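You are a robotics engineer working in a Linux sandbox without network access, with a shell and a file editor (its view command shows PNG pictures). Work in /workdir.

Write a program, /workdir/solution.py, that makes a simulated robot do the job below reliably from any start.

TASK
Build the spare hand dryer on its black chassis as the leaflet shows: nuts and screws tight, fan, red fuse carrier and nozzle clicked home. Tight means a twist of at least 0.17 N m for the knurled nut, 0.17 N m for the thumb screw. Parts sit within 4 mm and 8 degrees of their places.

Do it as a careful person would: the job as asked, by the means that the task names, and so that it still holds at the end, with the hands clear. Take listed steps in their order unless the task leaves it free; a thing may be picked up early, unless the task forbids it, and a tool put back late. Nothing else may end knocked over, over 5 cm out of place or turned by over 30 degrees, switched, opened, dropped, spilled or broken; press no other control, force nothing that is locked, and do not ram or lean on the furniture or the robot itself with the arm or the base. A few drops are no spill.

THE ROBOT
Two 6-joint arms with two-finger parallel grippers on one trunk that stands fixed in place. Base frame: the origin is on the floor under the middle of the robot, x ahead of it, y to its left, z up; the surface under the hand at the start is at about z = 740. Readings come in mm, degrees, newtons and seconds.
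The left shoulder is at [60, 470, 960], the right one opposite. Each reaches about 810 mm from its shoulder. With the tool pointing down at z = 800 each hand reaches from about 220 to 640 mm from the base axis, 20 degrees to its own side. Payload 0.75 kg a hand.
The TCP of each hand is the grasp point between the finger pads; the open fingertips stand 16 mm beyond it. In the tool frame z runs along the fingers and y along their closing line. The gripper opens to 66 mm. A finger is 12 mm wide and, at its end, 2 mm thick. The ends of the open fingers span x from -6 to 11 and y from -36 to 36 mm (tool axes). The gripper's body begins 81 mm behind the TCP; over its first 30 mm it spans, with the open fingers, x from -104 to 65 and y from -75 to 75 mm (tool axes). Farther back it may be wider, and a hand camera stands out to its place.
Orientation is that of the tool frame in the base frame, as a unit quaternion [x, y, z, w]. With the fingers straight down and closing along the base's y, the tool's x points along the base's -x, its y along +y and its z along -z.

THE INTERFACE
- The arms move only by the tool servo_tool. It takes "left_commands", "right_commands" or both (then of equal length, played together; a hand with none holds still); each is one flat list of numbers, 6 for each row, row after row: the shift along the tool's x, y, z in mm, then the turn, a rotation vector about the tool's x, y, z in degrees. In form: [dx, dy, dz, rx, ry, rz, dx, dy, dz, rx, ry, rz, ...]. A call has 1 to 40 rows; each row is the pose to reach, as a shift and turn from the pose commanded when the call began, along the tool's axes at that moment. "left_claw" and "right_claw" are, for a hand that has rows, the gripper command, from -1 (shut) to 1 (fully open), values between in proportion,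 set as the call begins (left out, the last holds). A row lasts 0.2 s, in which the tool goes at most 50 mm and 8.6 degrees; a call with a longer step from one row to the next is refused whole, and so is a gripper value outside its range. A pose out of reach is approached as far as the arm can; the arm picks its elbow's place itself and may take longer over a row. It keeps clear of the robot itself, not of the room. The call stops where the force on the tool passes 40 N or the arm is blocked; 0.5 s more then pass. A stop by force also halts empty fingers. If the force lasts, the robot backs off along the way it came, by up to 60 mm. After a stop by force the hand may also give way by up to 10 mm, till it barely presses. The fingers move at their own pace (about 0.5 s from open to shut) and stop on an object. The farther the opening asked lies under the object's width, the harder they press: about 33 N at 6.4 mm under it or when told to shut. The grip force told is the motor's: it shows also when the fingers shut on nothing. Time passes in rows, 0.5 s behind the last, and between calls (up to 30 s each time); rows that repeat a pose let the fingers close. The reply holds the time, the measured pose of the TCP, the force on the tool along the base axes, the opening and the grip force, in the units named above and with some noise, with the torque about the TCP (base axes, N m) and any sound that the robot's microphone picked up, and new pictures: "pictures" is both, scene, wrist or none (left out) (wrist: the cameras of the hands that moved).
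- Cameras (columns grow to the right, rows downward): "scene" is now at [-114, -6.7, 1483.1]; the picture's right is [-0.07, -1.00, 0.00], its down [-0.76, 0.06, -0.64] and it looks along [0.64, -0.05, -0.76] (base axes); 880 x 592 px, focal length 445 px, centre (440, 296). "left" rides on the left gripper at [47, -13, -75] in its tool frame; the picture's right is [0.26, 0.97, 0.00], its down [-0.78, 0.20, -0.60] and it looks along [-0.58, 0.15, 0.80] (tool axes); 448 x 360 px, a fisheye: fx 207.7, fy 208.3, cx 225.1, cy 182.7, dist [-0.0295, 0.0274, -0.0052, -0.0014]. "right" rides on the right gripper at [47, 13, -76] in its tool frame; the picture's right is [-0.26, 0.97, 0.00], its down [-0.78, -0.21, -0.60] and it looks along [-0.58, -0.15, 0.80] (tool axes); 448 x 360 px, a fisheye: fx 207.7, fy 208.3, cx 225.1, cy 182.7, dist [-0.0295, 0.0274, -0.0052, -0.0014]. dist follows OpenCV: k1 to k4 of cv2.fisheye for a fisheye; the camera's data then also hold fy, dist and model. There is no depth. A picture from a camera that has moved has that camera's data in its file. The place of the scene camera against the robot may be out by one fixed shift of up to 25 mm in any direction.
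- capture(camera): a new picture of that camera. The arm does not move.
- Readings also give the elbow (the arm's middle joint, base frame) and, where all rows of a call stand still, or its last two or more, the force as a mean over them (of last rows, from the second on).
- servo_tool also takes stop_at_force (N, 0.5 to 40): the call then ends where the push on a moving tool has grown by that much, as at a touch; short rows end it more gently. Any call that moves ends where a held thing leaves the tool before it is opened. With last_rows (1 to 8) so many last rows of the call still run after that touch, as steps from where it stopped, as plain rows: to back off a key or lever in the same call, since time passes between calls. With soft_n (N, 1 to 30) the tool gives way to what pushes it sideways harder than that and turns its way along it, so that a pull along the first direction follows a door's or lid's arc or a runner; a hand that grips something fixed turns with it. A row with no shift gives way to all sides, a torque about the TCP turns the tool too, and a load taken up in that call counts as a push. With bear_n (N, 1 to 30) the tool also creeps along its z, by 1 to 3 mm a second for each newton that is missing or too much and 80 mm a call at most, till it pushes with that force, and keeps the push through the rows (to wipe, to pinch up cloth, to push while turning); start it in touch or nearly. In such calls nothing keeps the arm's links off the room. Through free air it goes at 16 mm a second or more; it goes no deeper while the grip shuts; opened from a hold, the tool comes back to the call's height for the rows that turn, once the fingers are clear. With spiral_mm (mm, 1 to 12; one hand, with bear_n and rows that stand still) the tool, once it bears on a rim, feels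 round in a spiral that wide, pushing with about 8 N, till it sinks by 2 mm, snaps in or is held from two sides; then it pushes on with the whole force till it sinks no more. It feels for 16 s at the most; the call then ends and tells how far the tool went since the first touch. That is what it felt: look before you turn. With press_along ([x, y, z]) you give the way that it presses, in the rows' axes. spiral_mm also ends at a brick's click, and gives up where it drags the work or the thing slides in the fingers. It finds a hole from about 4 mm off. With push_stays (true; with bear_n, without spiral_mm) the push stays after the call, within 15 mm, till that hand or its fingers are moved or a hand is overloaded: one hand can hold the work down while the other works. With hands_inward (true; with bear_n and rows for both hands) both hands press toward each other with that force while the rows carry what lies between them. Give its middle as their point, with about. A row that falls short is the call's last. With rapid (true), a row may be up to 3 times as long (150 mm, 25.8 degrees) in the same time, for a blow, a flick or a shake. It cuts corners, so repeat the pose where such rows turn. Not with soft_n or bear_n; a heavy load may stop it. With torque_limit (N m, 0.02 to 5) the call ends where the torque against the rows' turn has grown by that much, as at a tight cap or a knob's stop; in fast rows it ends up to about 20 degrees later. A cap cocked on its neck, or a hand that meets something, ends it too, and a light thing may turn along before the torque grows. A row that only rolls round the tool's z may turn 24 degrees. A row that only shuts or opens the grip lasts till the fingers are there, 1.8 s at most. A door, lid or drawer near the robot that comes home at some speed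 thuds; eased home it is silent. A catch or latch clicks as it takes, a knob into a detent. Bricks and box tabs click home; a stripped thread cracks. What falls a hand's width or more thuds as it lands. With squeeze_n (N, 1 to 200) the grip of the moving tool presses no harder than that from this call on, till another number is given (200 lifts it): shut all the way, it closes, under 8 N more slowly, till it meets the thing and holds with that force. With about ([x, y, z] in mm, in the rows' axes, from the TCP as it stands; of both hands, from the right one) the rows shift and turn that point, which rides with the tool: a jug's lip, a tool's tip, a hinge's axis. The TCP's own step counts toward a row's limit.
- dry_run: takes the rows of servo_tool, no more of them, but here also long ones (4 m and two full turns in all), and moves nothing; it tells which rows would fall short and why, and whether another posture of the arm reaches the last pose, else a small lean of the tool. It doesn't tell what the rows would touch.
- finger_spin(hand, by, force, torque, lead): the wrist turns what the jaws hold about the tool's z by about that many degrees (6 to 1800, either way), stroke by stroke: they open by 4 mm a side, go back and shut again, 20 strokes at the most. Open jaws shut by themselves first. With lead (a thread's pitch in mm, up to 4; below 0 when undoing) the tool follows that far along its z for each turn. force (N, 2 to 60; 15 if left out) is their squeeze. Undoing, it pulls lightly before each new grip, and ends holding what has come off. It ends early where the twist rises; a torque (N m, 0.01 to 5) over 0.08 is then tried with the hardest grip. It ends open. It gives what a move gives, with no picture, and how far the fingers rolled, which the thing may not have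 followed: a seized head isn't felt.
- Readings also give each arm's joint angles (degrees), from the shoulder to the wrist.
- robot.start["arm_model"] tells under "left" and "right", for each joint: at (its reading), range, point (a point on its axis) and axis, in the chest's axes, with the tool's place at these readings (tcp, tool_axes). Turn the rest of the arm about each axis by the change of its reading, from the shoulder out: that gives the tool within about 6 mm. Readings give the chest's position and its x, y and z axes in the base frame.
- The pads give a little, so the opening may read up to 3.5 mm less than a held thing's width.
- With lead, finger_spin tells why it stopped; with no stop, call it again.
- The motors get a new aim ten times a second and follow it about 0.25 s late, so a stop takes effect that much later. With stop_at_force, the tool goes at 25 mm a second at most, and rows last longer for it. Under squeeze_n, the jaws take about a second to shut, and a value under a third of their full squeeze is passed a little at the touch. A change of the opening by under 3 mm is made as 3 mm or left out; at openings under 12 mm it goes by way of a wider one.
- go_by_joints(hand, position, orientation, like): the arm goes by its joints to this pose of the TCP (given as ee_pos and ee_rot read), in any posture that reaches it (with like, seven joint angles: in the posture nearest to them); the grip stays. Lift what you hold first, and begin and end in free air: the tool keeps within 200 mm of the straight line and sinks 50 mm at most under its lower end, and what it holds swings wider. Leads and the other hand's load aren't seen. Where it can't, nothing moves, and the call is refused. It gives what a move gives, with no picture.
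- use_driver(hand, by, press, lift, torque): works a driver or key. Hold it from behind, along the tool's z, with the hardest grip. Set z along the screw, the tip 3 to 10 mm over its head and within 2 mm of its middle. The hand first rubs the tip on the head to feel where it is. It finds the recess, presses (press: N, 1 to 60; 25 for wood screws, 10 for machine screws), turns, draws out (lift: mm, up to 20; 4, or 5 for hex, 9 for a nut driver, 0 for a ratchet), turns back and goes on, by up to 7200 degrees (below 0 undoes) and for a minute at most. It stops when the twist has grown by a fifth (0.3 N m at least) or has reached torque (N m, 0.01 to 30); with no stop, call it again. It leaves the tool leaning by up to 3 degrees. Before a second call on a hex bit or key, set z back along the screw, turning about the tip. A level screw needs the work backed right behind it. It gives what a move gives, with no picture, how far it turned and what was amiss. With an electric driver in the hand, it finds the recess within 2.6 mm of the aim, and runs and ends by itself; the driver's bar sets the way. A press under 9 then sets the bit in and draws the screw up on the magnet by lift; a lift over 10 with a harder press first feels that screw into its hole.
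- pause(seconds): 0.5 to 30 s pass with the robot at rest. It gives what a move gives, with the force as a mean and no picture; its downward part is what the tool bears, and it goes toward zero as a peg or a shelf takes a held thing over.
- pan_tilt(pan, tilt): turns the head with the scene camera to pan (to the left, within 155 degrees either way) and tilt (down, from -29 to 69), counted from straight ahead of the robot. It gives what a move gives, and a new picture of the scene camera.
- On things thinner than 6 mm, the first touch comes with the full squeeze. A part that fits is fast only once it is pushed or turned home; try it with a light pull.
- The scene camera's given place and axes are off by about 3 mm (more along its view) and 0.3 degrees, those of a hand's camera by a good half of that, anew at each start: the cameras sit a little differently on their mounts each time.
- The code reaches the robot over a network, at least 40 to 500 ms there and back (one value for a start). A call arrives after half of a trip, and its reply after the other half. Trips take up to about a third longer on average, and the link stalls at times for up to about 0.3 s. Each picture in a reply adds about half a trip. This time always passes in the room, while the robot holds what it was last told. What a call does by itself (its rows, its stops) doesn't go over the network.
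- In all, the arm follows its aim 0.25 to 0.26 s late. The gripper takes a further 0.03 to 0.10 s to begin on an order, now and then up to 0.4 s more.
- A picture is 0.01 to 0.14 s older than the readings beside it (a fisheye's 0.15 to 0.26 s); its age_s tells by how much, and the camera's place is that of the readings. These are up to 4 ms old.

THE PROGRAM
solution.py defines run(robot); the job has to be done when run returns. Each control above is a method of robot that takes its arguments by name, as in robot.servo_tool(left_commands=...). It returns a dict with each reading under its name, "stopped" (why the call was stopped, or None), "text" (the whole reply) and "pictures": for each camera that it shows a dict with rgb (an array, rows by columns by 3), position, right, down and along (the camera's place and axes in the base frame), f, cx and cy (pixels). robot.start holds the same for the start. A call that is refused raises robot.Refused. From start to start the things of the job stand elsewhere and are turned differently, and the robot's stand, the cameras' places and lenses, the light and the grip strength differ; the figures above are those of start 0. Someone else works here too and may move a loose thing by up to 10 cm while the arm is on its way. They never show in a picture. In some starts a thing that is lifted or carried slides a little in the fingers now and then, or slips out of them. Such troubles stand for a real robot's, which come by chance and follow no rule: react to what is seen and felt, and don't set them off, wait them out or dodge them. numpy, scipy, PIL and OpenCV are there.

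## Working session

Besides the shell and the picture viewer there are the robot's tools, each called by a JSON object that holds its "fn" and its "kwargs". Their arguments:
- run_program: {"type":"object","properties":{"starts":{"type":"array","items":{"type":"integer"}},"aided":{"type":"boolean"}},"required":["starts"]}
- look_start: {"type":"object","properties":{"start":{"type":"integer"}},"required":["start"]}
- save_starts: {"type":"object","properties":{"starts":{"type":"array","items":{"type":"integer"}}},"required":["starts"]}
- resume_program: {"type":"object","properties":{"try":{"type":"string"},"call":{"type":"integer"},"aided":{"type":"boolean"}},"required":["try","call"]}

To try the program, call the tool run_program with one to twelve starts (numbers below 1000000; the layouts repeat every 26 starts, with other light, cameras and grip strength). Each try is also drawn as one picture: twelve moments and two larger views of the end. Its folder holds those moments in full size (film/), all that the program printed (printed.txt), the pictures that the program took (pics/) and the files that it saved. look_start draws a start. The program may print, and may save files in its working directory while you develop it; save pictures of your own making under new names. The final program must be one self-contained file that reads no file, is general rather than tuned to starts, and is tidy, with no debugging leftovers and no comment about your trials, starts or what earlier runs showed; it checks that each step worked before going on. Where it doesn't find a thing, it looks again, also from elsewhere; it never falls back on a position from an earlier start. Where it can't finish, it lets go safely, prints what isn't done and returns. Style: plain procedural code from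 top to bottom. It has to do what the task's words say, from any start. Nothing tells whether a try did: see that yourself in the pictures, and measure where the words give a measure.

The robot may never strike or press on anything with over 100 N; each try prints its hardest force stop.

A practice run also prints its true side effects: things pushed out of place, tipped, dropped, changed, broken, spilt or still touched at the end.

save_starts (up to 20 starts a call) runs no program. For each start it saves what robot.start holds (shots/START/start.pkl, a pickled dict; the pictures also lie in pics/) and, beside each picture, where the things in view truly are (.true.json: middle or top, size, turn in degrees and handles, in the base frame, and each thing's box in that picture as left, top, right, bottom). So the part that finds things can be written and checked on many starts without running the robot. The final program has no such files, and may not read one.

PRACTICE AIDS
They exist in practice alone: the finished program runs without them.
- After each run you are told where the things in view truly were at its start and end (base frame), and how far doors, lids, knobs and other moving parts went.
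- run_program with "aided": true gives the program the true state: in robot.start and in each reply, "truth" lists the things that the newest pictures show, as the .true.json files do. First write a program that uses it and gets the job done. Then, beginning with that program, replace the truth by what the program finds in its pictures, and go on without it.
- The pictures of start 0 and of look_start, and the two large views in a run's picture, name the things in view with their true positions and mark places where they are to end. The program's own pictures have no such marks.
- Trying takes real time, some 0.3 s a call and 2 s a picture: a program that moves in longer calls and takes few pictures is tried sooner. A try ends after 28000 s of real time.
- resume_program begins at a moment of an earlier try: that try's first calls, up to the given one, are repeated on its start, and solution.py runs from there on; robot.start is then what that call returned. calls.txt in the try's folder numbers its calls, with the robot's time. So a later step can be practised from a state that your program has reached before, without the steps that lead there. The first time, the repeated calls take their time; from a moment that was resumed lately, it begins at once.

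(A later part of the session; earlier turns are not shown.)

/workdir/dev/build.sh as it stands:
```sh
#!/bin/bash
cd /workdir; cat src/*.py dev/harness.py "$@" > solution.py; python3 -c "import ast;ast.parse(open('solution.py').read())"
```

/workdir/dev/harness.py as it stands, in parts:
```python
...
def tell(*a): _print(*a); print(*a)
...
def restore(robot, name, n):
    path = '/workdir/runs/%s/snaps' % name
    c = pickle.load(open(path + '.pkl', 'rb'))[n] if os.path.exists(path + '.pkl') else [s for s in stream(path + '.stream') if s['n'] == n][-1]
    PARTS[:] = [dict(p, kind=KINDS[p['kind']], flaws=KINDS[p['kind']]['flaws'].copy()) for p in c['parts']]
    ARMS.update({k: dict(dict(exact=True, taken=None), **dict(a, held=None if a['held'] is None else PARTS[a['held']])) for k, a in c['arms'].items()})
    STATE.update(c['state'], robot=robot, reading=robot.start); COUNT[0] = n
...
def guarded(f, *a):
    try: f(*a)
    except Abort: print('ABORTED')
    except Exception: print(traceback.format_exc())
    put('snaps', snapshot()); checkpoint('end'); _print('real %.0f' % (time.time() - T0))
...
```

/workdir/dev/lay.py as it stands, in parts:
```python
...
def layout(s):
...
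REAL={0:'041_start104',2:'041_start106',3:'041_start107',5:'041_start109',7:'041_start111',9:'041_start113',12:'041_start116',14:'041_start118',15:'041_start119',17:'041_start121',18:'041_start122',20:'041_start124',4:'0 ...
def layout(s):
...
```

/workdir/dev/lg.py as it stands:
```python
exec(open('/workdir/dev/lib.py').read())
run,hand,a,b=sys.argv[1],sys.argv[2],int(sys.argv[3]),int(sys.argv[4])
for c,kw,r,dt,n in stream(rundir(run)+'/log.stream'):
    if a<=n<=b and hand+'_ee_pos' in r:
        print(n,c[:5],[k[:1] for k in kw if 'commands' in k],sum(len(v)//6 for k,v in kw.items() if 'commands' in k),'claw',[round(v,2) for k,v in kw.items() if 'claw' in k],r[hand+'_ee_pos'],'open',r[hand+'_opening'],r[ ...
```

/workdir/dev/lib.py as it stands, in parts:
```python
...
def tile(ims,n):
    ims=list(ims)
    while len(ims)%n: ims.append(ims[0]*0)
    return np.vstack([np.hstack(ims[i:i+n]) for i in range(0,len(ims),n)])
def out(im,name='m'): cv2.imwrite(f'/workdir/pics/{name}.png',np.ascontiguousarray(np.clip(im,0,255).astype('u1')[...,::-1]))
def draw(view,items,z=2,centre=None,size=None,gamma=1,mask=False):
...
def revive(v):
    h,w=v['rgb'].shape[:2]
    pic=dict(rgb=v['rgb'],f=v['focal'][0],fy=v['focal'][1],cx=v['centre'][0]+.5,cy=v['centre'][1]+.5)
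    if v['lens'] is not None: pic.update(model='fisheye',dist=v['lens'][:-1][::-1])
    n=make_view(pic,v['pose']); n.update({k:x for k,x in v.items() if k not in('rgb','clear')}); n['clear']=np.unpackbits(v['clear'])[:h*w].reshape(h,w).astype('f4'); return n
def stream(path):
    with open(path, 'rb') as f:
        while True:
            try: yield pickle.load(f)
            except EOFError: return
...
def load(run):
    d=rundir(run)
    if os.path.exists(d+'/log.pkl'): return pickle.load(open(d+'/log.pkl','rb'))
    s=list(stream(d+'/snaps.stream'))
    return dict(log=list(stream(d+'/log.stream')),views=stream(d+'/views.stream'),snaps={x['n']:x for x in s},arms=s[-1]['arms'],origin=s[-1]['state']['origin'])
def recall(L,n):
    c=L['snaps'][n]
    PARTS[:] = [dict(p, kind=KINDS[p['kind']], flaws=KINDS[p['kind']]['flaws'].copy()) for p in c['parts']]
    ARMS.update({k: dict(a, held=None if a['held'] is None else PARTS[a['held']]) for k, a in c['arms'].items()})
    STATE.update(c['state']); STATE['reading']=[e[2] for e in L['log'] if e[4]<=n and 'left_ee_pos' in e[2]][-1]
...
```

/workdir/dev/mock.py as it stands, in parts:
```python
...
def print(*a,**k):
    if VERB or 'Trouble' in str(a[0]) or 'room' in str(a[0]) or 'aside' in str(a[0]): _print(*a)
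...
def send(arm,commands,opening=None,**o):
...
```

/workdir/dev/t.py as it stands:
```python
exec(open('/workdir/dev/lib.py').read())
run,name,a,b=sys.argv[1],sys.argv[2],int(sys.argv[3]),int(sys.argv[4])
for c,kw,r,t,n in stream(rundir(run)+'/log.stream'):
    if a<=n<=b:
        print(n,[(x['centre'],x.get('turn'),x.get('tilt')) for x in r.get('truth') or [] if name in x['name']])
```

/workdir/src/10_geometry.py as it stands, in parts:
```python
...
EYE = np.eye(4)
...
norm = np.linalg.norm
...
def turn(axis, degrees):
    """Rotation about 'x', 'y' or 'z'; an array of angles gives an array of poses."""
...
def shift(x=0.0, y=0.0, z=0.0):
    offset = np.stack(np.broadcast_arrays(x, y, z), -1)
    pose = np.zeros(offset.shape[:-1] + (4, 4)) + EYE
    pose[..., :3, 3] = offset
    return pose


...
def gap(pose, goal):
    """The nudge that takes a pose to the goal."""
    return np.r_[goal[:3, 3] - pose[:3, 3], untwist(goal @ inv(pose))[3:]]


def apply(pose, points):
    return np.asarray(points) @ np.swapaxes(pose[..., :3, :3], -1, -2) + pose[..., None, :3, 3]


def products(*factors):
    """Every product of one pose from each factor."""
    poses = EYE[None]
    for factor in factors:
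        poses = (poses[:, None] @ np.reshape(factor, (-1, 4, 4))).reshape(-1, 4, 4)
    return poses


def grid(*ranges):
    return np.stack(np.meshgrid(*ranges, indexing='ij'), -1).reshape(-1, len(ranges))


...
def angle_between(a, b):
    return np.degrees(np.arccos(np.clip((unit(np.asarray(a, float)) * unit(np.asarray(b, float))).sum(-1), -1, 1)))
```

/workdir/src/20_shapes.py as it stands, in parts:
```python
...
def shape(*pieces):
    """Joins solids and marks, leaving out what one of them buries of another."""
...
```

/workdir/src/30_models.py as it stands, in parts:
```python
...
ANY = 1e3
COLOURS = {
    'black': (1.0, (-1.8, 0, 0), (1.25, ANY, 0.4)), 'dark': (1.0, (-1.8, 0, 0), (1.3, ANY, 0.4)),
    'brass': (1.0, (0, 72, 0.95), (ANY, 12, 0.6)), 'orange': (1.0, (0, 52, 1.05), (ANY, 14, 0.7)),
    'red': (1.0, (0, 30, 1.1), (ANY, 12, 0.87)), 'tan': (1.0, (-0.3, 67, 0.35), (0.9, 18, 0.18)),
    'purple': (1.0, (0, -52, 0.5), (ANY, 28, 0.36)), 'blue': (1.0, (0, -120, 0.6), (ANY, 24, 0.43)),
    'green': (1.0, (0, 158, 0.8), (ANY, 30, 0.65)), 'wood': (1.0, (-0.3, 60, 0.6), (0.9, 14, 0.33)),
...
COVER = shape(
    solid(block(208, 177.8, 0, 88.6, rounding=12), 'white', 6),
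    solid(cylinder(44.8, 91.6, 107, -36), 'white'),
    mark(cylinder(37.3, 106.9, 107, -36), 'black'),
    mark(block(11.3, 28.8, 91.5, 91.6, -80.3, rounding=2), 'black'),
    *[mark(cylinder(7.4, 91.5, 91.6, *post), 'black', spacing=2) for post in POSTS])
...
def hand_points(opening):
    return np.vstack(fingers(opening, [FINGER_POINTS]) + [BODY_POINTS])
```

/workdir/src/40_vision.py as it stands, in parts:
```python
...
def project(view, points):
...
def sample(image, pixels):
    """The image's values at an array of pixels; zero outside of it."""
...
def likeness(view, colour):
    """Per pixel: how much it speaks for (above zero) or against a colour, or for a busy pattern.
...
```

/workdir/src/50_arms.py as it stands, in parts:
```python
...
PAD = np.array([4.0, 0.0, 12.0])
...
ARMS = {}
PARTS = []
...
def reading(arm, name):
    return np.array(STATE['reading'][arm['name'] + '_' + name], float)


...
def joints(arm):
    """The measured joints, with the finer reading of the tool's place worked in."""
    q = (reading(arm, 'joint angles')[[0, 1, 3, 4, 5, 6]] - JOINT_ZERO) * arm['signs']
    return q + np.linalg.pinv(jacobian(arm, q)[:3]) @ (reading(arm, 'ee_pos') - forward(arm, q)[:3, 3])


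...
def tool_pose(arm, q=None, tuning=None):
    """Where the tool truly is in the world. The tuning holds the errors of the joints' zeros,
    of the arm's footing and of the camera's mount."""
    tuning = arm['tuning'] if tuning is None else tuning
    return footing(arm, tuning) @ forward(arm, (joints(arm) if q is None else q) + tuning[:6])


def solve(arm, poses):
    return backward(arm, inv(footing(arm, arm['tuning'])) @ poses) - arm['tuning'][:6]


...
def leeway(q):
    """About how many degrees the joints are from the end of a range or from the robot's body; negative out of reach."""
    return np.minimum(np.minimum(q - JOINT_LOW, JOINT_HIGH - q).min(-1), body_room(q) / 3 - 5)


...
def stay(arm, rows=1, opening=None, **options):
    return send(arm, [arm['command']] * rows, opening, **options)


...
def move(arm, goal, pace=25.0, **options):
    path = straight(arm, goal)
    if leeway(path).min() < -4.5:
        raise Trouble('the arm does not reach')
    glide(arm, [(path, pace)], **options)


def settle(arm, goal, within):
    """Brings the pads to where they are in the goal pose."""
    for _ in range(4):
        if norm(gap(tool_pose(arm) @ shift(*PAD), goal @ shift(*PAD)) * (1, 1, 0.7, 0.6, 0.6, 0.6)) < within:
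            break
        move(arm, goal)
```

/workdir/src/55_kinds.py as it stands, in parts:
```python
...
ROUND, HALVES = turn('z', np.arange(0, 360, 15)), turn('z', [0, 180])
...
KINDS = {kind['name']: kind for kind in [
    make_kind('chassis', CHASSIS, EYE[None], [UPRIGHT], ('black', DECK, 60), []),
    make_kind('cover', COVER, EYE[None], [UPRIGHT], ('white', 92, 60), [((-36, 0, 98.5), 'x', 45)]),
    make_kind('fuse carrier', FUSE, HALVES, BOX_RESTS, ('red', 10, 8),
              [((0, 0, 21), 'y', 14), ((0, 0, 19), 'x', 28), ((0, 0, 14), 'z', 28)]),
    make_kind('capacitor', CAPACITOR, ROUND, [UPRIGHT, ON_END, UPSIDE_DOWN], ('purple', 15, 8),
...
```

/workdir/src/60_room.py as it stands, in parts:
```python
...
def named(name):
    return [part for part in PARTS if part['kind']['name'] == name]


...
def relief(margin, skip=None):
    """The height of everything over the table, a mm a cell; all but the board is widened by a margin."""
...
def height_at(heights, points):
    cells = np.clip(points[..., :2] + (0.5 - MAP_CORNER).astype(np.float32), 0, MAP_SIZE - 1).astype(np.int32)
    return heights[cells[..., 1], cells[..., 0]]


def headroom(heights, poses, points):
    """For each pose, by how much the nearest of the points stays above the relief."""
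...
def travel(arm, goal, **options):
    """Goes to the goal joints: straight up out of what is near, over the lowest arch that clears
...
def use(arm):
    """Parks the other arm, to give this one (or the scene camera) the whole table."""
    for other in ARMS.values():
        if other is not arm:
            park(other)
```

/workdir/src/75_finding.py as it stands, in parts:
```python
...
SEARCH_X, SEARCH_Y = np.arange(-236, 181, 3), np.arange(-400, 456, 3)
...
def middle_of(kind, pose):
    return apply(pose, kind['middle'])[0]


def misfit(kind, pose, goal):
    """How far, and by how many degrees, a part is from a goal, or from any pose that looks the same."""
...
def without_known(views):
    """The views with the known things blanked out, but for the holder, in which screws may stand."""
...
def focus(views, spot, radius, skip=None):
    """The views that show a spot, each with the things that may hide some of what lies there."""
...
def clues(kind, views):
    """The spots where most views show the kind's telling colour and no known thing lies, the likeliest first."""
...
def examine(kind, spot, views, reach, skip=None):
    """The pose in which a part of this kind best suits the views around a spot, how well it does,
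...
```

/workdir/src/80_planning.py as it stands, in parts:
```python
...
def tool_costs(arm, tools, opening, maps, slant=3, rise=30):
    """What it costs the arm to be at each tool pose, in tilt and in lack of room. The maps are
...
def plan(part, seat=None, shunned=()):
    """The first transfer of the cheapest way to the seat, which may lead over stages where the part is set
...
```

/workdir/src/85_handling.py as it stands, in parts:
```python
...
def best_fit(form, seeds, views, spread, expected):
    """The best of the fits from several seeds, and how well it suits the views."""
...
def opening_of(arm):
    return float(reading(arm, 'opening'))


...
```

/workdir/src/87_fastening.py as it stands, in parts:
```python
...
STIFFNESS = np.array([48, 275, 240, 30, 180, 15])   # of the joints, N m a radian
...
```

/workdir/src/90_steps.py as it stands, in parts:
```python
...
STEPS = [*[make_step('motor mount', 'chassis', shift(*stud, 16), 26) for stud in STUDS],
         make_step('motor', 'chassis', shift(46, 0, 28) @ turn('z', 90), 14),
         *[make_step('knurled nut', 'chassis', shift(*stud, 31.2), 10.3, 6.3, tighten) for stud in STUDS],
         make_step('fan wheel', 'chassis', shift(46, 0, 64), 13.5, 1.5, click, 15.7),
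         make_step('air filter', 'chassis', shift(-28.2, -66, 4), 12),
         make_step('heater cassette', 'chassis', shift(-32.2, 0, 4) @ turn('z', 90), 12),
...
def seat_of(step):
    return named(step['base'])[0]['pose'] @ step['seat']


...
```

```bash
cd /workdir; python dev/t.py 042_start150 chassis 232 252 | uniq -f1; python dev/lg.py 042_start150 right 232 240;  sed -n '/^ 2[3-5][0-9] /p' runs/042_start150/debug.txt | cut -c1-170; python dev/t.py 042_start150 "motor mount" 0 252 | uniq -f1 | cut -c1-120 | head -20
```

```text
232 [([522.0, -166.0, 795.0], None, 0)]
233 []
235 [([522.0, -166.0, 795.0], None, 0)]
237 [([557.0, -143.0, 795.0], None, 0)]
239 []
241 [([557.0, -143.0, 795.0], None, 0)]
247 []
249 [([557.0, -143.0, 795.0], None, 0)]
232 servo ['r'] 2 claw [] [495.9, -158.7, 933.5] open 65.6 0.0 F [2.3, 1.6, -2.9] T [-0.09, 0.02, -0.04]  
233 servo ['r'] 14 claw [] [320.6, -508.1, 1055.5] open 65.6 0.0 F [7.6, 0.6, 2.9] T [0.06, -0.13, -0.14]  
235 servo ['r'] 18 claw [] [615.8, -138.8, 792.0] open 65.6 0.1 F [-15.8, -8.9, 3.2] T [-0.02, 0.1, -0.05]  
236 servo ['r'] 2 claw [] [615.9, -138.7, 792.1] open 65.6 0.0 F [-15.7, -9.5, 3.6] T [-0.01, 0.1, -0.08]  
237 servo ['r'] 32 claw [] [638.9, -122.5, 821.5] open 65.6 0.0 F [2.8, 0.9, 3.5] T [-0.13, 0.14, 0.04]  
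238 servo ['r'] 2 claw [] [638.8, -122.5, 821.2] open 65.6 0.1 F [2.8, 0.7, 4.6] T [-0.14, 0.15, 0.03]  
239 servo ['r'] 19 claw [] [319.7, -508.2, 1056.0] open 65.6 0.1 F [8.0, -0.4, 3.8] T [0.06, -0.14, -0.14]  
 232    sight chassis [ 2.05 -4.25  0.36 -0.11 -0.1   0.07] 0.17 1226
 232    sight chassis [  2.24 -26.51   0.41  -0.07   0.01   0.01] 0.32 1194
 232 Trouble: the chassis does not show.
 234   watch motor mount 0.16
 238   inspect motor mount [134.  66.   5.] 2 0.56 0.15
 238 Trouble: no hand can bring the motor mount to its place.
 240   watch motor mount 0.67
 244   inspect motor mount [143.  72.  -2.] 2 0.27 0.02
 246   inspect motor mount [143.  72.  -2.] 3 0.57 0.3
 246 Trouble: no hand can bring the motor mount to its place.
 248   watch motor mount 0.0
 252   inspect motor mount [156.  61.  -4.] 2 0.49 0.29
 252 Trouble: no hand can bring the motor mount to its place.
 252 FAILED motor mount it does not work
 252 ABORTED
 252 @ end clock 701 real 983 cpu 99 rss 320
1 [([361.0, 98.0, 755.0], None, 0)]
9 [([361.0, 98.0, 755.0], None, 0), ([654.0, -104.0, 755.0], None, 0)]
22 [([361.0, 98.0, 755.0], None, 0)]
28 [([361.0, 98.0, 755.0], None, 0), ([654.0, -104.0, 755.0], None, 0)]
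54 [([361.0, 98.0, 755.0], None, 0)]
56 [([361.0, 98.0, 755.0], None, 0), ([654.0, -104.0, 755.0], None, 0)]
58 [([361.0, 98.0, 755.0], None, 0)]
62 [([361.0, 98.0, 755.0], None, 0), ([654.0, -104.0, 755.0], None, 0)]
77 [([361.0, 98.0, 755.0], None, 0)]
87 [([361.0, 98.0, 755.0], None, 0), ([654.0, -104.0, 755.0], None, 0)]
89 [([361.0, 98.0, 755.0], None, 0)]
95 [([363.0, 84.0, 755.0], None, 1)]
96 [([366.0, 44.0, 755.0], None, 0)]
102 [([366.0, 44.0, 755.0], None, 0), ([654.0, -104.0, 755.0], None, 0)]
104 [([366.0, 44.0, 755.0], None, 0)]
106 [([366.0, 44.0, 755.0], None, 0), ([654.0, -104.0, 755.0], None, 0)]
108 [([366.0, 44.0, 755.0], None, 0)]
110 [([366.0, 44.0, 755.0], None, 0), ([654.0, -104.0, 755.0], None, 0)]
154 [([366.0, 44.0, 755.0], None, 0)]
162 [([366.0, 44.0, 755.0], None, 0), ([654.0, -104.0, 755.0], None, 0)]
```

View /workdir/runs/042_start150/film.png

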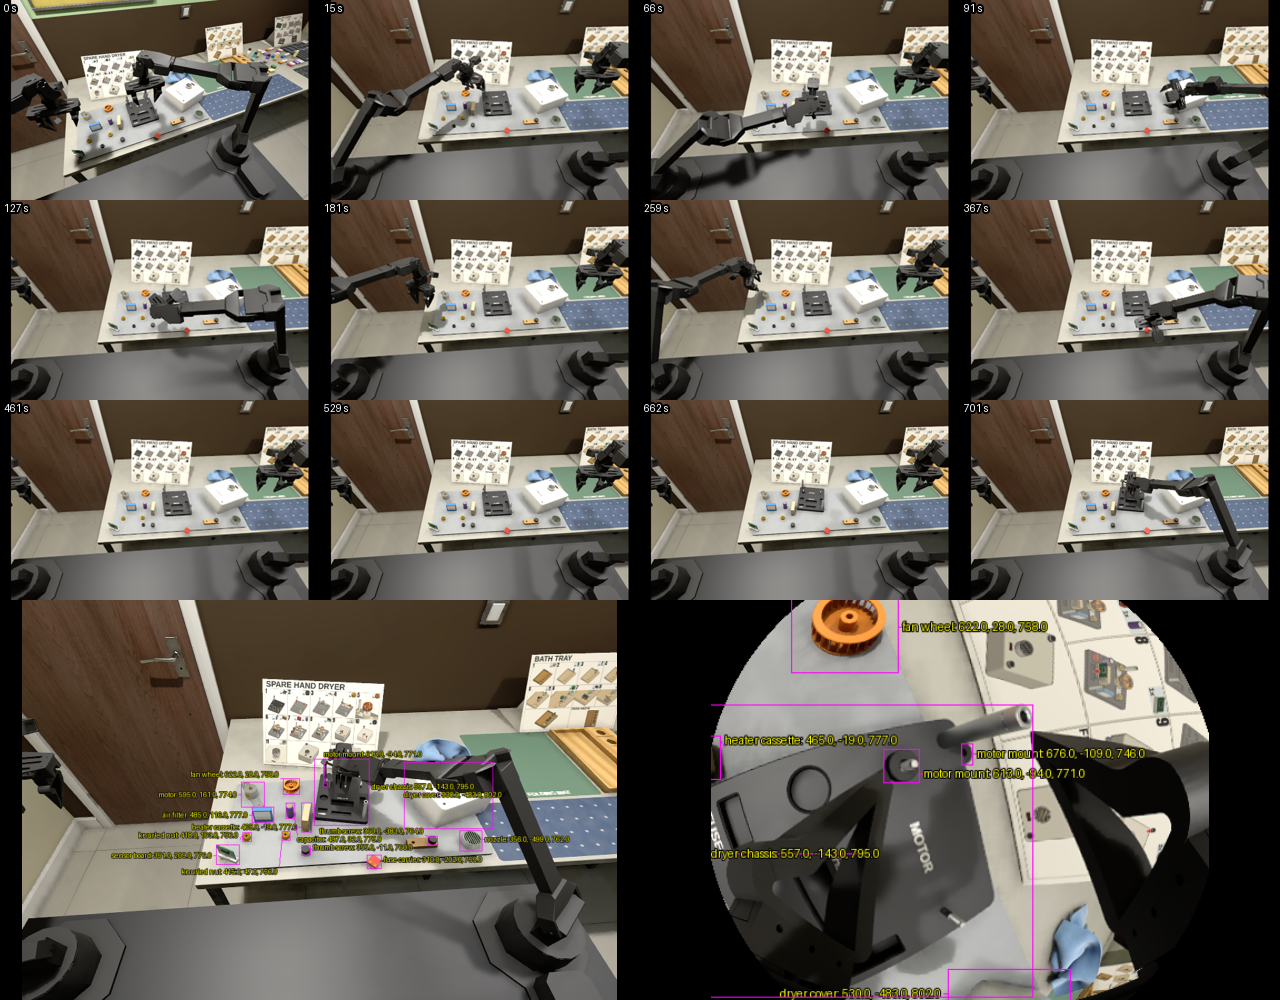

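```bash
cd /workdir; cat >> dev/lay.py <<'E'
REAL.update({24:'042_start154',10:'042_start166',6:'042_start188'})
E
cat > /tmp/a.py <<'E'
exec(open('/workdir/dev/lay.py').read())
def probe(part,tag):
    kind=part['kind']; res=[]
    maps={m:relief(m,part) for m in (0,1,2,3)}
    for arm in ARMS.values():
        al=part['pose']@kind['alike']
        if kind['round']: al=part['pose']@turn('z',np.arange(0,360,5))
        tools=(al[:,None]@kind['grips']).reshape(-1,4,4); w=np.tile(kind['widths'],len(al))
        tilt=angle_between(tools[:,:3,2],(0,0,-1)); g=np.nonzero((tilt<75)&(abs(tools[:,2,1])<.6))[0]
        lw=leeway(solve(arm,tools[g])); g,lw=g[lw>-3],lw[lw>-3]
        for by in (14,8):
          for m in (3,2,1,0):
            h=np.array([headroom(maps[m],tools[i][None],hand_points(w[i]+by))[0] for i in g])
            ok=h>-.5
            if ok.any():
                i=np.argmax(np.where(ok,lw,-99)); res.append('%s by%d m%d n%d lee %.0f tilt %.0f slant %.0f w%d'%(arm['name'][0],by,m,ok.sum(),lw[i],tilt[g[i]],np.degrees(np.arcsin(tools[g[i],2,1])),w[g[i]]))
    print(tag,middle_of(kind,part['pose']).round(),*res,sep='\n   ')
layout(20); probe(max(named('motor mount'),key=lambda p:p['pose'][0,3]),'20 mount')
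for s in (3,25):
    layout(s); f=named('fuse carrier')[0]; probe(f,'%d fuse start'%s); print(plan(f,seat_of(STEPS[8]))[0])
    for st in STEPS[:8]:
        p=[p for p in named(st['name']) if not p['home']][0]; p.update(pose=seat_of(st),home=True)
    probe(f,'%d fuse later'%s); print(plan(f,seat_of(STEPS[8]))[0])
E
python /tmp/a.py
```

```text
20 mount
   [134.  65.   5.]
   r by14 m3 n4 lee 0 tilt 35 slant 1 w20
   r by14 m2 n4 lee 0 tilt 35 slant 1 w20
   r by14 m1 n4 lee 0 tilt 35 slant 1 w20
   r by14 m0 n6 lee 2 tilt 35 slant 1 w20
   r by8 m3 n2 lee -2 tilt 35 slant 1 w20
   r by8 m2 n2 lee -2 tilt 35 slant 1 w20
   r by8 m1 n4 lee 0 tilt 35 slant 1 w20
   r by8 m0 n4 lee 0 tilt 35 slant 1 w20
3 fuse start
   [139.  50.   4.]
10000.002174222052
3 fuse later
   [139.  50.   4.]
10000.002174222052
25 fuse start
   [128. 121.   7.]
   l by14 m1 n2 lee 6 tilt 10 slant -0 w28
   l by14 m0 n10 lee 16 tilt 25 slant -0 w28
   l by8 m3 n10 lee 16 tilt 25 slant -0 w28
   l by8 m2 n26 lee 18 tilt 35 slant 0 w28
   l by8 m1 n28 lee 18 tilt 35 slant 0 w28
   l by8 m0 n30 lee 18 tilt 35 slant 0 w28
10000.002174222052
25 fuse later
   [128. 121.   7.]
   l by14 m1 n2 lee 6 tilt 10 slant -0 w28
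   l by14 m0 n10 lee 16 tilt 25 slant -0 w28
   l by8 m3 n10 lee 16 tilt 25 slant -0 w28
   l by8 m2 n26 lee 18 tilt 35 slant 0 w28
   l by8 m1 n28 lee 18 tilt 35 slant 0 w28
   l by8 m0 n30 lee 18 tilt 35 slant 0 w28
10000.002174222052
```

```bash
cd /workdir; grep -E "@ (calib|stock)" runs/042_start133/debug.txt; cat > dev/y5.py <<'E'
def lean_to(arm, point, direction):
    ps = apply(tool_pose(arm, joints(arm) + np.r_[np.zeros((1, 6)), 0.01 * np.eye(6)]), point)[:, 0] @ direction
    return np.degrees(np.degrees(ps[1:] - ps[0]) / 10 / STIFFNESS)
def experiment(robot):
    restore(robot, '042_start133', 44); arms = dict(ARMS)
    n = [int(l.split()[0]) for l in open('/workdir/runs/042_start133/debug.txt') if '@ stock' in l][0]
    restore(robot, '042_start133', n); ARMS.update(arms); COUNT[0] = 44
    arm = ARMS['left']; chassis = PARTS[0]
    post = np.array([86, 69, 82.])
    tools = products(shift(*post), ROUND, turn('y', np.arange(135, 226, 5)), shift(*-PAD))
    form = chassis['kind']['form']
    costs = tool_costs(arm, shift(z=25) @ tools, 26, (relief(3), relief(9)))
    tool = tools[costs.argmin()]; tell('cost', costs.min())
    use(arm); travel(arm, solve(arm, shift(z=30) @ tool), opening=26); settle(arm, shift(z=20) @ tool, 1.5); move(arm, tool, 6); stay(arm, opening=0)
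    tell('open', opening_of(arm))
    for d, lift in (((-.6, -.8, 0), 0), ((.6, .8, 0), 8), ((.6, -.8, 0), 8), ((-.6, .8, 0), 0)):
        d = np.array(d); start = tool_pose(arm); command = joints(arm) - arm['sag']; send(arm, np.linspace(arm['command'], command, 12)[1:])
        up = lift * lean_to(arm, PAD, np.array([0, 0, 1.])); lean = lean_to(arm, PAD, d)
        tell('--', d, lift)
        for f in range(4, 40, 4):
            try: send(arm, np.linspace(arm['command'], command + up + f * lean, 6)[1:])
            except Trouble as e: tell(e); break
            m = gap(start @ shift(*PAD), tool_pose(arm) @ shift(*PAD))
            tell(f, m.round(1), reading(arm, 'wrist_force'), [(t['centre'], t['yaw']) for t in TRUTH[0] if 'chassis' in t['name']])
            if m[:3] @ d > 20: break
    send(arm, np.linspace(arm['command'], joints(arm) - arm['sag'], 12)[1:]); stay(arm, opening=30); move(arm, shift(z=40) @ tool_pose(arm))
def run(robot): guarded(experiment, robot)
E
dev/build.sh dev/y5.py
```

```text
  44 @ calibrated clock 157 real 134 cpu 5 rss 143
 149 @ stock clock 474 real 674 cpu 64 rss 253
```

{"fn": "resume_program", "kwargs": {"try": "042_start133", "call": 44, "aided": true}}

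```text
start 133: the program ran to its end; ended at 232 s after 33 calls; force stops 0; side effects: none; picture: runs/043_start133/film.png
truly, at the start (base frame, mm): motor middle [617.0, 384.0, 771.0], turned 92.0 degrees; dryer cover middle [480.0, -215.0, 802.0], turned -90.0 degrees; heater cassette middle [454.0, 391.0, 777.0], turned -67.0 degrees; sensor board middle [515.0, 292.0, 776.0], turned 151.0 degrees; air filter middle [423.0, 278.0, 777.0], turned -78.0 degrees; capacitor middle [523.0, 368.0, 775.0], turned 107.0 degrees; motor mount middle [253.0, -65.0, 750.0], turned -91.0 degrees; motor mount middle [531.0, 236.0, 755.0], turned -95.0 degrees; fan wheel middle [475.0, 173.0, 758.0], turned 0.0 degrees; fuse carrier middle [609.0, 80.0, 755.0], turned -47.0 degrees; nozzle middle [334.0, -305.0, 762.0], turned 88.0 degrees; knurled nut middle [250.0, 326.0, 751.0], turned -86.0 degrees; thumb screw middle [279.0, 171.0, 760.0], turned -176.0 degrees; knurled nut middle [313.0, 412.0, 756.0], turned 170.0 degrees; thumb screw middle [312.0, -242.0, 760.0], turned -129.0 degrees; grey work board middle [435.0, 30.0, 751.0], turned -90.0 degrees
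truly, at the end (base frame, mm): motor middle [618.0, 384.0, 771.0], turned 92.0 degrees; dryer cover middle [480.0, -215.0, 802.0], turned -90.0 degrees; heater cassette middle [454.0, 391.0, 777.0], turned -67.0 degrees; sensor board middle [515.0, 292.0, 776.0], turned 151.0 degrees; air filter middle [423.0, 278.0, 777.0], turned -78.0 degrees; capacitor middle [523.0, 368.0, 775.0], turned 107.0 degrees; motor mount middle [253.0, -65.0, 750.0], turned -91.0 degrees; motor mount middle [531.0, 236.0, 755.0], turned -95.0 degrees; fan wheel middle [475.0, 173.0, 758.0], turned 0.0 degrees; fuse carrier middle [610.0, 80.0, 754.0], turned -47.0 degrees; nozzle middle [334.0, -305.0, 762.0], turned 88.0 degrees; knurled nut middle [250.0, 326.0, 751.0], turned -86.0 degrees; thumb screw middle [279.0, 171.0, 760.0], turned -176.0 degrees; knurled nut middle [313.0, 412.0, 756.0], turned 170.0 degrees; thumb screw middle [312.0, -242.0, 760.0], turned -129.0 degrees; dryer chassis middle [451.0, 8.0, 795.0], turned -90.0 degrees
cost 4.500000128298462
open 12.6
-- [-0.6 -0.8  0. ] 0
4 [ 0.1 -0.2  0.3 -0.1  0.  -0.2] [15.  -2.1  0.2] [([470.0, 30.0, 795.0], -90.0)]
8 [-22.7 -29.1   1.4  -1.2   0.7  -2.8] [ 8.  -0.1 -2.6] [([446.0, 4.0, 795.0], -91.0)]
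-- [0.6 0.8 0. ] 8
4 [ 2.2  5.5 -0.8  0.4  0.1  0. ] [-3.1 -4.1 -6.2] [([448.0, 10.0, 795.0], -92.0)]
8 [18.  23.4 -0.3  0.9 -0.8  1.8] [-3.9 -6.1 -8.2] [([465.0, 25.0, 795.0], -91.0)]
-- [ 0.6 -0.8  0. ] 8
4 [11.7  9.8  4.6 -0.6 -0.8  1.1] [12.4 -3.7 -5.6] [([477.0, 35.0, 797.0], -90.0)]
8 [ 9.8  5.8  5.8 -1.1 -0.8  0.9] [ 1.4  5.  -7.7] [([475.0, 32.0, 798.0], -90.0)]
12 [ 4.4 -3.2  7.1 -1.5 -0.8  0.1] [-1.5  8.  -8.9] [([469.0, 24.0, 798.0], -91.0)]
16 [ -0.5 -15.8  10.9  -2.4  -1.3  -0.7] [ 3.4  4.5 -7.6] [([463.0, 14.0, 800.0], -92.0)]
20 [ -6.5 -26.3  12.4  -3.3  -1.3  -1.5] [13.9 -3.7 -6.9] [([456.0, 5.0, 801.0], -92.0)]
24 [-12.2 -35.1  13.8  -3.8  -1.3  -2.2] [11.9 -3.5 -5.8] [([450.0, -3.0, 801.0], -93.0)]
-- [-0.6  0.8  0. ] 0
4 [-5.   1.9 -6.2  1.   0.6 -0.7] [-11.4   7.5  -5.5] [([446.0, -3.0, 798.0], -92.0)]
8 [-5.5  3.3 -7.7  1.4  0.7 -0.8] [-5.1  0.  -3.5] [([445.0, -3.0, 797.0], -92.0)]
12 [ -2.3  10.2 -10.7   1.9   1.1  -0.2] [ 0.4 -4.5 -3.4] [([449.0, 3.0, 796.0], -92.0)]
16 [ -2.9  11.6 -11.8   2.1   1.4  -0.2] [-6.2 -1.5 -1.1] [([449.0, 4.0, 795.0], -92.0)]
20 [ -2.8  13.2 -11.9   2.5   1.4  -0.3] [-19.1   6.7  -2.5] [([449.0, 5.0, 795.0], -91.0)]
24 [ -2.8  13.4 -11.9   2.5   1.5  -0.2] [-12.6   0.3  -1.2] [([449.0, 5.0, 795.0], -91.0)]
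28 [ -2.4  16.3 -11.8   3.    1.6  -0.3] [-11.4  -2.6   2.1] [([450.0, 6.0, 795.0], -91.0)]
32 [ -2.   18.  -12.2   3.2   1.6  -0.2] [-15.4  -1.6   0.9] [([451.0, 8.0, 795.0], -90.0)]
36 [ -2.   18.2 -12.2   3.2   1.6  -0.2] [-8.8 -9.   3. ] [([451.0, 8.0, 795.0], -90.0)]
real 253
```

```bash
cd /workdir; cat > /tmp/a.py <<'E'
exec(open('/workdir/dev/lib.py').read())
L=load('042_start193'); recall(L,69)
vs=[revive(v) for v in L['views'] if 44<v['call']<=69]
for p in PARTS[1:]: p['pose']=None
for v in vs: v['blockers']=[]
k=KINDS['cover']; w=without_known(vs)
true=shift(526-520,-284+20,0)@turn('z',153+90)
for spot in clues(k,w)[:8]:
    q,m,pose=examine(k,spot,w,6+k['radius']/3); print(spot,round(q,2),misfit(k,pose,true))
print([round(best_fit(COVER,[true],[v],[3,3,1,1,1,2],None)[1],2) for v in vs], best_fit(COVER,[true],focus(w,middle_of(k,true),150)[:5],[3,3,1,1,1,2],None)[1])
ims=[cv2.resize(draw(v,[(COVER,true)],1),(448,360)) for v in [vs[0],vs[1],vs[2],vs[3]]]+[cv2.resize(np.dstack([128+likeness(v,'white')*1200]*3),(448,360)) for v in vs[:4]]
out(tile(ims,4))
E
python /tmp/a.py; sed -n '/^ 5[4-9][0-9] /p;/^ 7[5-7][0-9] /p' runs/042_start149/debug.txt | cut -c1-150
```

```text
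[-17 368  92] -0.62 (np.float64(660.0762146875797), np.float64(33.63764227324229))
[ -14 -193   92] 0.02 (np.float64(71.58075048835977), np.float64(179.85697805197717))
[121 206  92] -0.51 (np.float64(447.58257562215596), np.float64(47.88063370252001))
[178 -40  92] -0.21 (np.float64(240.5852477089918), np.float64(157.4894063968986))
[-209  209   92] -0.72 (np.float64(591.5677352037746), np.float64(67.17867158721663))
[-194  101   92] -0.76 (np.float64(343.2358383017462), np.float64(78.79273826403727))
[-170 -148   92] -0.74 (np.float64(204.03996600480002), np.float64(2.9793788927705265))
[np.float64(0.69), np.float64(0.91), np.float64(0.75), np.float64(1.11), np.float64(0.76), np.float64(0.71), np.float64(0.6), np.float64(0.0), np.float64(0.0), np.float64(-0.12), np.float64(0.03), np.float64(0.0)] 0.7548841246420431
 541    hold [-0.48  0.03  0.06  0.13 -0.52 -0.28] 1.42 26.9 [-1.5  0.   2.2  0.2 -1.3 -0.4] 1.46
 544    hold [ 0.16 -0.01  0.03 -0.03 -0.    0.13] 1.89 26.9 [-0.1 -0.1  0.5 -0.1 -0.1  0.6] 1.9
 544    sight chassis [-0.69  0.31  0.28  0.04  0.07 -0.11] 0.79 766
 546    land [ 0.4  -0.31 -2.54 -0.32 -0.17  0.36] 6.1
 547    lowered [ 0.39 -0.31  1.16 -0.32 -0.16  0.36] [-8.3  8.8  8. ]
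 552    sight chassis [ 0.03 -0.32  0.15 -0.03  0.08 -0.1 ] 0.79 831
 555    sight chassis [-0.35 -0.65  0.66  0.04 -0.04 -0.25] 0.71 1066
 555    seat [ 0.96  0.19  7.38 -0.03 -1.62 -0.34] 1.4 0.7 1.7
 562    press 5 [ 4.35  4.15 -0.59] [-4.9  3.8  8. ]
 564 Trouble: the fuse carrier has not clicked.
 574    press 5 [ 1.32 -0.51 -0.46] [-7.6  7.6  6.3]
 575    press 10 [ 1.2  -0.5  -0.57] [ 6.3 -4.6 13.2]
 576    press 15 [ 1.78 -0.76 -0.9 ] [-7.7  6.6 17.4]
 577    press 20 [ 1.94 -0.88 -1.26] [-8.8  8.8 20.1]
 578    press 25 [ 2.04 -0.67 -1.56] [-1.9  3.8 23.8]
 579 HEARD snap
 579    press 30 [-2.39 -3.52 -5.71] [ 15.2 -13.9  27.6]
 581 @ fuse carrier clock 1516 real 2204 cpu 193 rss 368
 581 Done: fuse carrier.
 583   plan 18 left True 20.0
 586    seen [ 0.07  0.88 -0.   -0.    0.    0.02] 0.95
 589    at [-0.32  0.26 -0.75 -0.05  0.11 -0.18]
 592    hold [ 0.28 -0.    0.25  0.16  0.94  0.14] 1.48 22.6 [ 0.  -0.1  1.   0.5  1.3  1.3] 1.52
 595    hold [0.51 0.02 0.08 0.11 0.11 0.09] 2.37 22.6 [ 1.7  0.1 -0.   0.4  4.3 -0.1] 2.3
 595    sight chassis [ 0.59  1.31 -0.23 -0.04  0.34  0.23] 0.73 1002
 596    land [-0.88 -0.32 -5.3   0.06 -0.01 -0.11] 3.8
 598    lowered [ 0.71 -0.61 -0.57 -0.11 -0.21 -0.11] [-4.   4.5  4.3]
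 751   plan 11 right True 9.0
 753    seen [-0.56 -0.27  0.01 -0.   -0.   -0.08] 1.4
 757    at [-0.11 -0.4  -1.12 -0.18 -0.   -0.17]
 758 Trouble: the thumb screw is not in the fingers.
 760   watch thumb screw 0.88
 764   inspect thumb screw [-159. -213.   11.] 2 0.76 0.14
 764   plan 9 right True 9.0
 766    seen [-0.44  0.06  0.   -0.   -0.01  0.02] -0.83
 766 Trouble: the thumb screw is not where it was.
 768   watch thumb screw 0.0
 772   inspect thumb screw [-152. -207.   22.] 2 -0.25 0.11
 774   inspect thumb screw [-152. -207.   22.] 3 -0.13 0.91
```

View /workdir/pics/m.png

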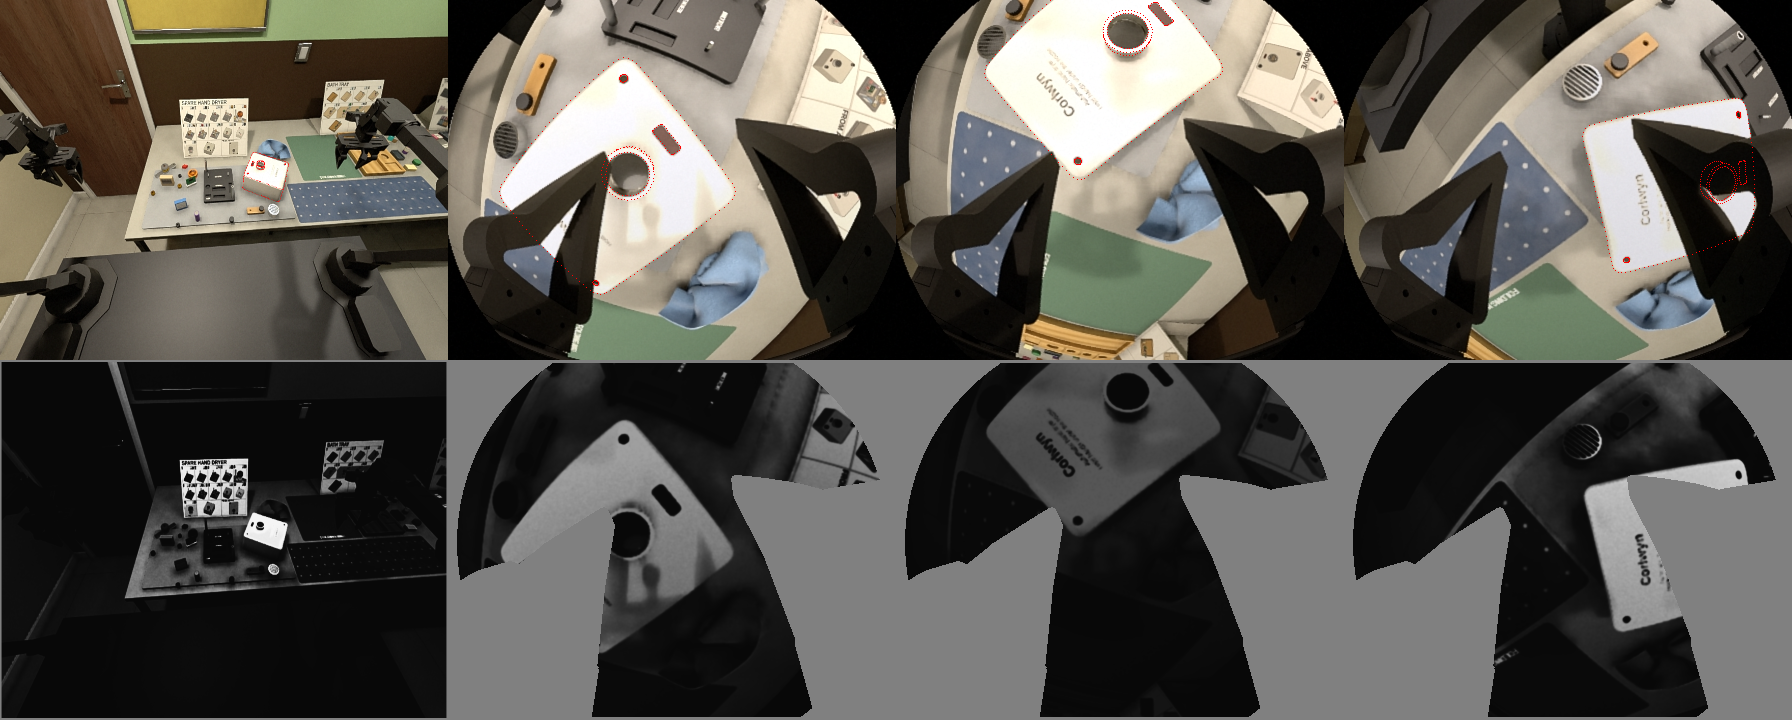

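```bash
cd /workdir; cat > /tmp/a.py <<'E'
exec(open('/workdir/dev/lib.py').read())
k=KINDS['cover']; res=[]
points = grid(SEARCH_X, SEARCH_Y, [92]).reshape(len(SEARCH_X), len(SEARCH_Y), 3)
for d in sorted(glob.glob('/workdir/runs/04[12]_*')+glob.glob('/workdir/runs/038_*')):
    vs=[]
    for v in stream(d+'/views.stream'):
        if v['tag'] in('scene','overview') and (vs or v['parts'][0][1] is not None) and v['call']>20: vs.append(v)
        if len(vs)==12: break
    if len(vs)<12: continue
    T=[t for v in vs for t in v['truth'] or []]; b=[t for t in T if t['name']=='grey work board'][0]; c=[t for t in T if t['name']=='dryer cover'][0]
    true=np.array(c['centre'][:2])-(b['centre'][0]+35,b['centre'][1])
    PARTS[:]=[dict(kind=KINDS['chassis'],pose=EYE,home=True)]
    vs=without_known([revive(v) for v in vs]); row=[]
    for mid,reach in ((.4,.28),(.45,.33),(.5,.35)):
        COLOURS['white']=(1.0,(mid,0,0),(reach,ANY,.2))
        total, weights = np.zeros(points.shape[:2]), np.full(points.shape[:2], 0.3)
        for view in vs:
            view['hues'].pop('white',None)
            pixels, eye = project(view, points), view['pose'][:3, 3]
            weight = (view['focal'][0] / norm(points - eye, axis=2)) ** 2
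            total += weight * sample(likeness(view, 'white'), pixels); weights += weight * sample(view['clear'], pixels)
        for w,sg in ((.1,12),(1,12),(1,18)):
            likely = cv2.GaussianBlur((w*total - 0.3) / weights, (0, 0), sg)
            free = height_at(relief(1), points)<1
            peaks = np.nonzero(free & (likely >= cv2.dilate(likely * free - ~free, np.ones((7, 7)))))
            P=points[peaks][np.argsort(-likely[peaks])][:8]; e=abs(P[:,:2]-true).max(1); row.append('%3d/%d'%(e.min(),e.argmin()))
    print(d[-12:],*row,flush=True)
E
python /tmp/a.py
```

```text
/038_start26  32/0  31/0  17/0  35/0  29/0  20/0  44/0  32/0  20/0
/038_start27  48/0  39/0  30/0  48/0  39/0  27/0  48/0  39/0  27/0
/038_start29  34/0  28/0  12/0  34/0  28/0  12/0  34/0  31/0  10/0
/038_start30  53/0  38/1   5/1  56/0  38/1   8/1  56/0  41/1  11/1
/038_start34  45/0  45/0  36/0  45/0  45/0  36/0  45/0  45/0  36/0
/038_start36  36/1  29/1   3/1  36/1  29/1   3/1  36/1  29/2   4/1
/038_start42  45/0  39/0  30/0  45/0  39/0  30/0  45/0  39/0  30/0
/038_start45  33/0  47/1  32/1  33/0  47/1  32/1  36/0  47/0  32/0
/038_start60  42/0  42/0  24/0  42/0  39/0  24/0  42/0  39/0  24/0
/038_start71  42/0  32/1  20/1  42/0  35/0  20/0  42/0  35/0  20/0
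/038_start84  38/0  29/1  14/1  39/0  29/1  14/1  39/0  26/1  14/0
/038_start97  42/0  35/1  20/1  42/0  35/1  20/1  45/0  35/1  20/1
041_start104  35/0  35/0  20/0  38/0  35/0  20/0  41/0  38/0  23/0
041_start106  46/0  49/0  22/0  46/0  49/0  22/0  48/0  49/0  25/0
041_start107  34/0  37/0  22/0  34/0  37/0  22/0  34/0  37/0  19/0
041_start109  46/0  43/0  10/2  46/0  43/0  10/2  46/0  41/2  10/1
041_start111  52/0  47/2  28/1  55/0  47/2  28/1  55/0  47/2  28/1
041_start113  60/0  62/0  89/0  60/0  65/0  89/0  60/0  59/0  89/0
041_start116  62/0  41/0  17/0  62/0  41/0  17/0  65/0  41/0  20/0
041_start118  62/0  50/1  41/1  62/0  50/1  41/1  65/0  50/1  44/1
041_start119  51/0  31/0  13/0  51/0  31/0  13/0  54/0  34/0  13/0
041_start121  30/0  34/0  16/0  30/0  34/0  16/0  33/0  34/0  19/0
041_start122  31/0  23/1   4/1  31/0  21/1   4/1  31/0  21/0   4/1
041_start124  60/0  54/0  39/0  60/0  54/0  39/0  63/0  57/0  42/0
042_start133  34/0  34/0  22/0  34/0  34/0  22/0  34/0  31/0  22/0
042_start134  41/0  40/0  91/0  41/0  40/0  91/0  44/0  43/0  91/0
042_start142  65/0  53/0  38/0  65/0  53/0  38/0  65/0  53/0  38/0
042_start144  62/0  47/1  38/1  62/0  47/0  38/1  65/0  50/0  38/1
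042_start149  24/0  38/0  26/0  24/0  38/0  26/0  27/0  41/0  26/0
042_start150  63/0  57/0  42/1  63/0  57/0  42/1  66/0  60/0  45/1
042_start154  46/0  40/1  19/1  37/1  40/1  19/1  48/0  40/1  19/1
042_start158  31/0  37/0  13/0  31/0  37/0  13/0  31/1  40/0  13/0
042_start164  42/0  36/1  15/1  42/0  33/1  12/1  42/0  33/1  15/1
042_start166  39/0  27/0  12/0  39/0  27/0  12/0  39/1  27/0   9/0
042_start188  47/0  32/1  21/1  47/0  32/0  21/1  47/0  32/0  21/1
042_start193  71/1  53/2  17/3  71/1  50/2  17/3  71/1  50/2  17/2
```

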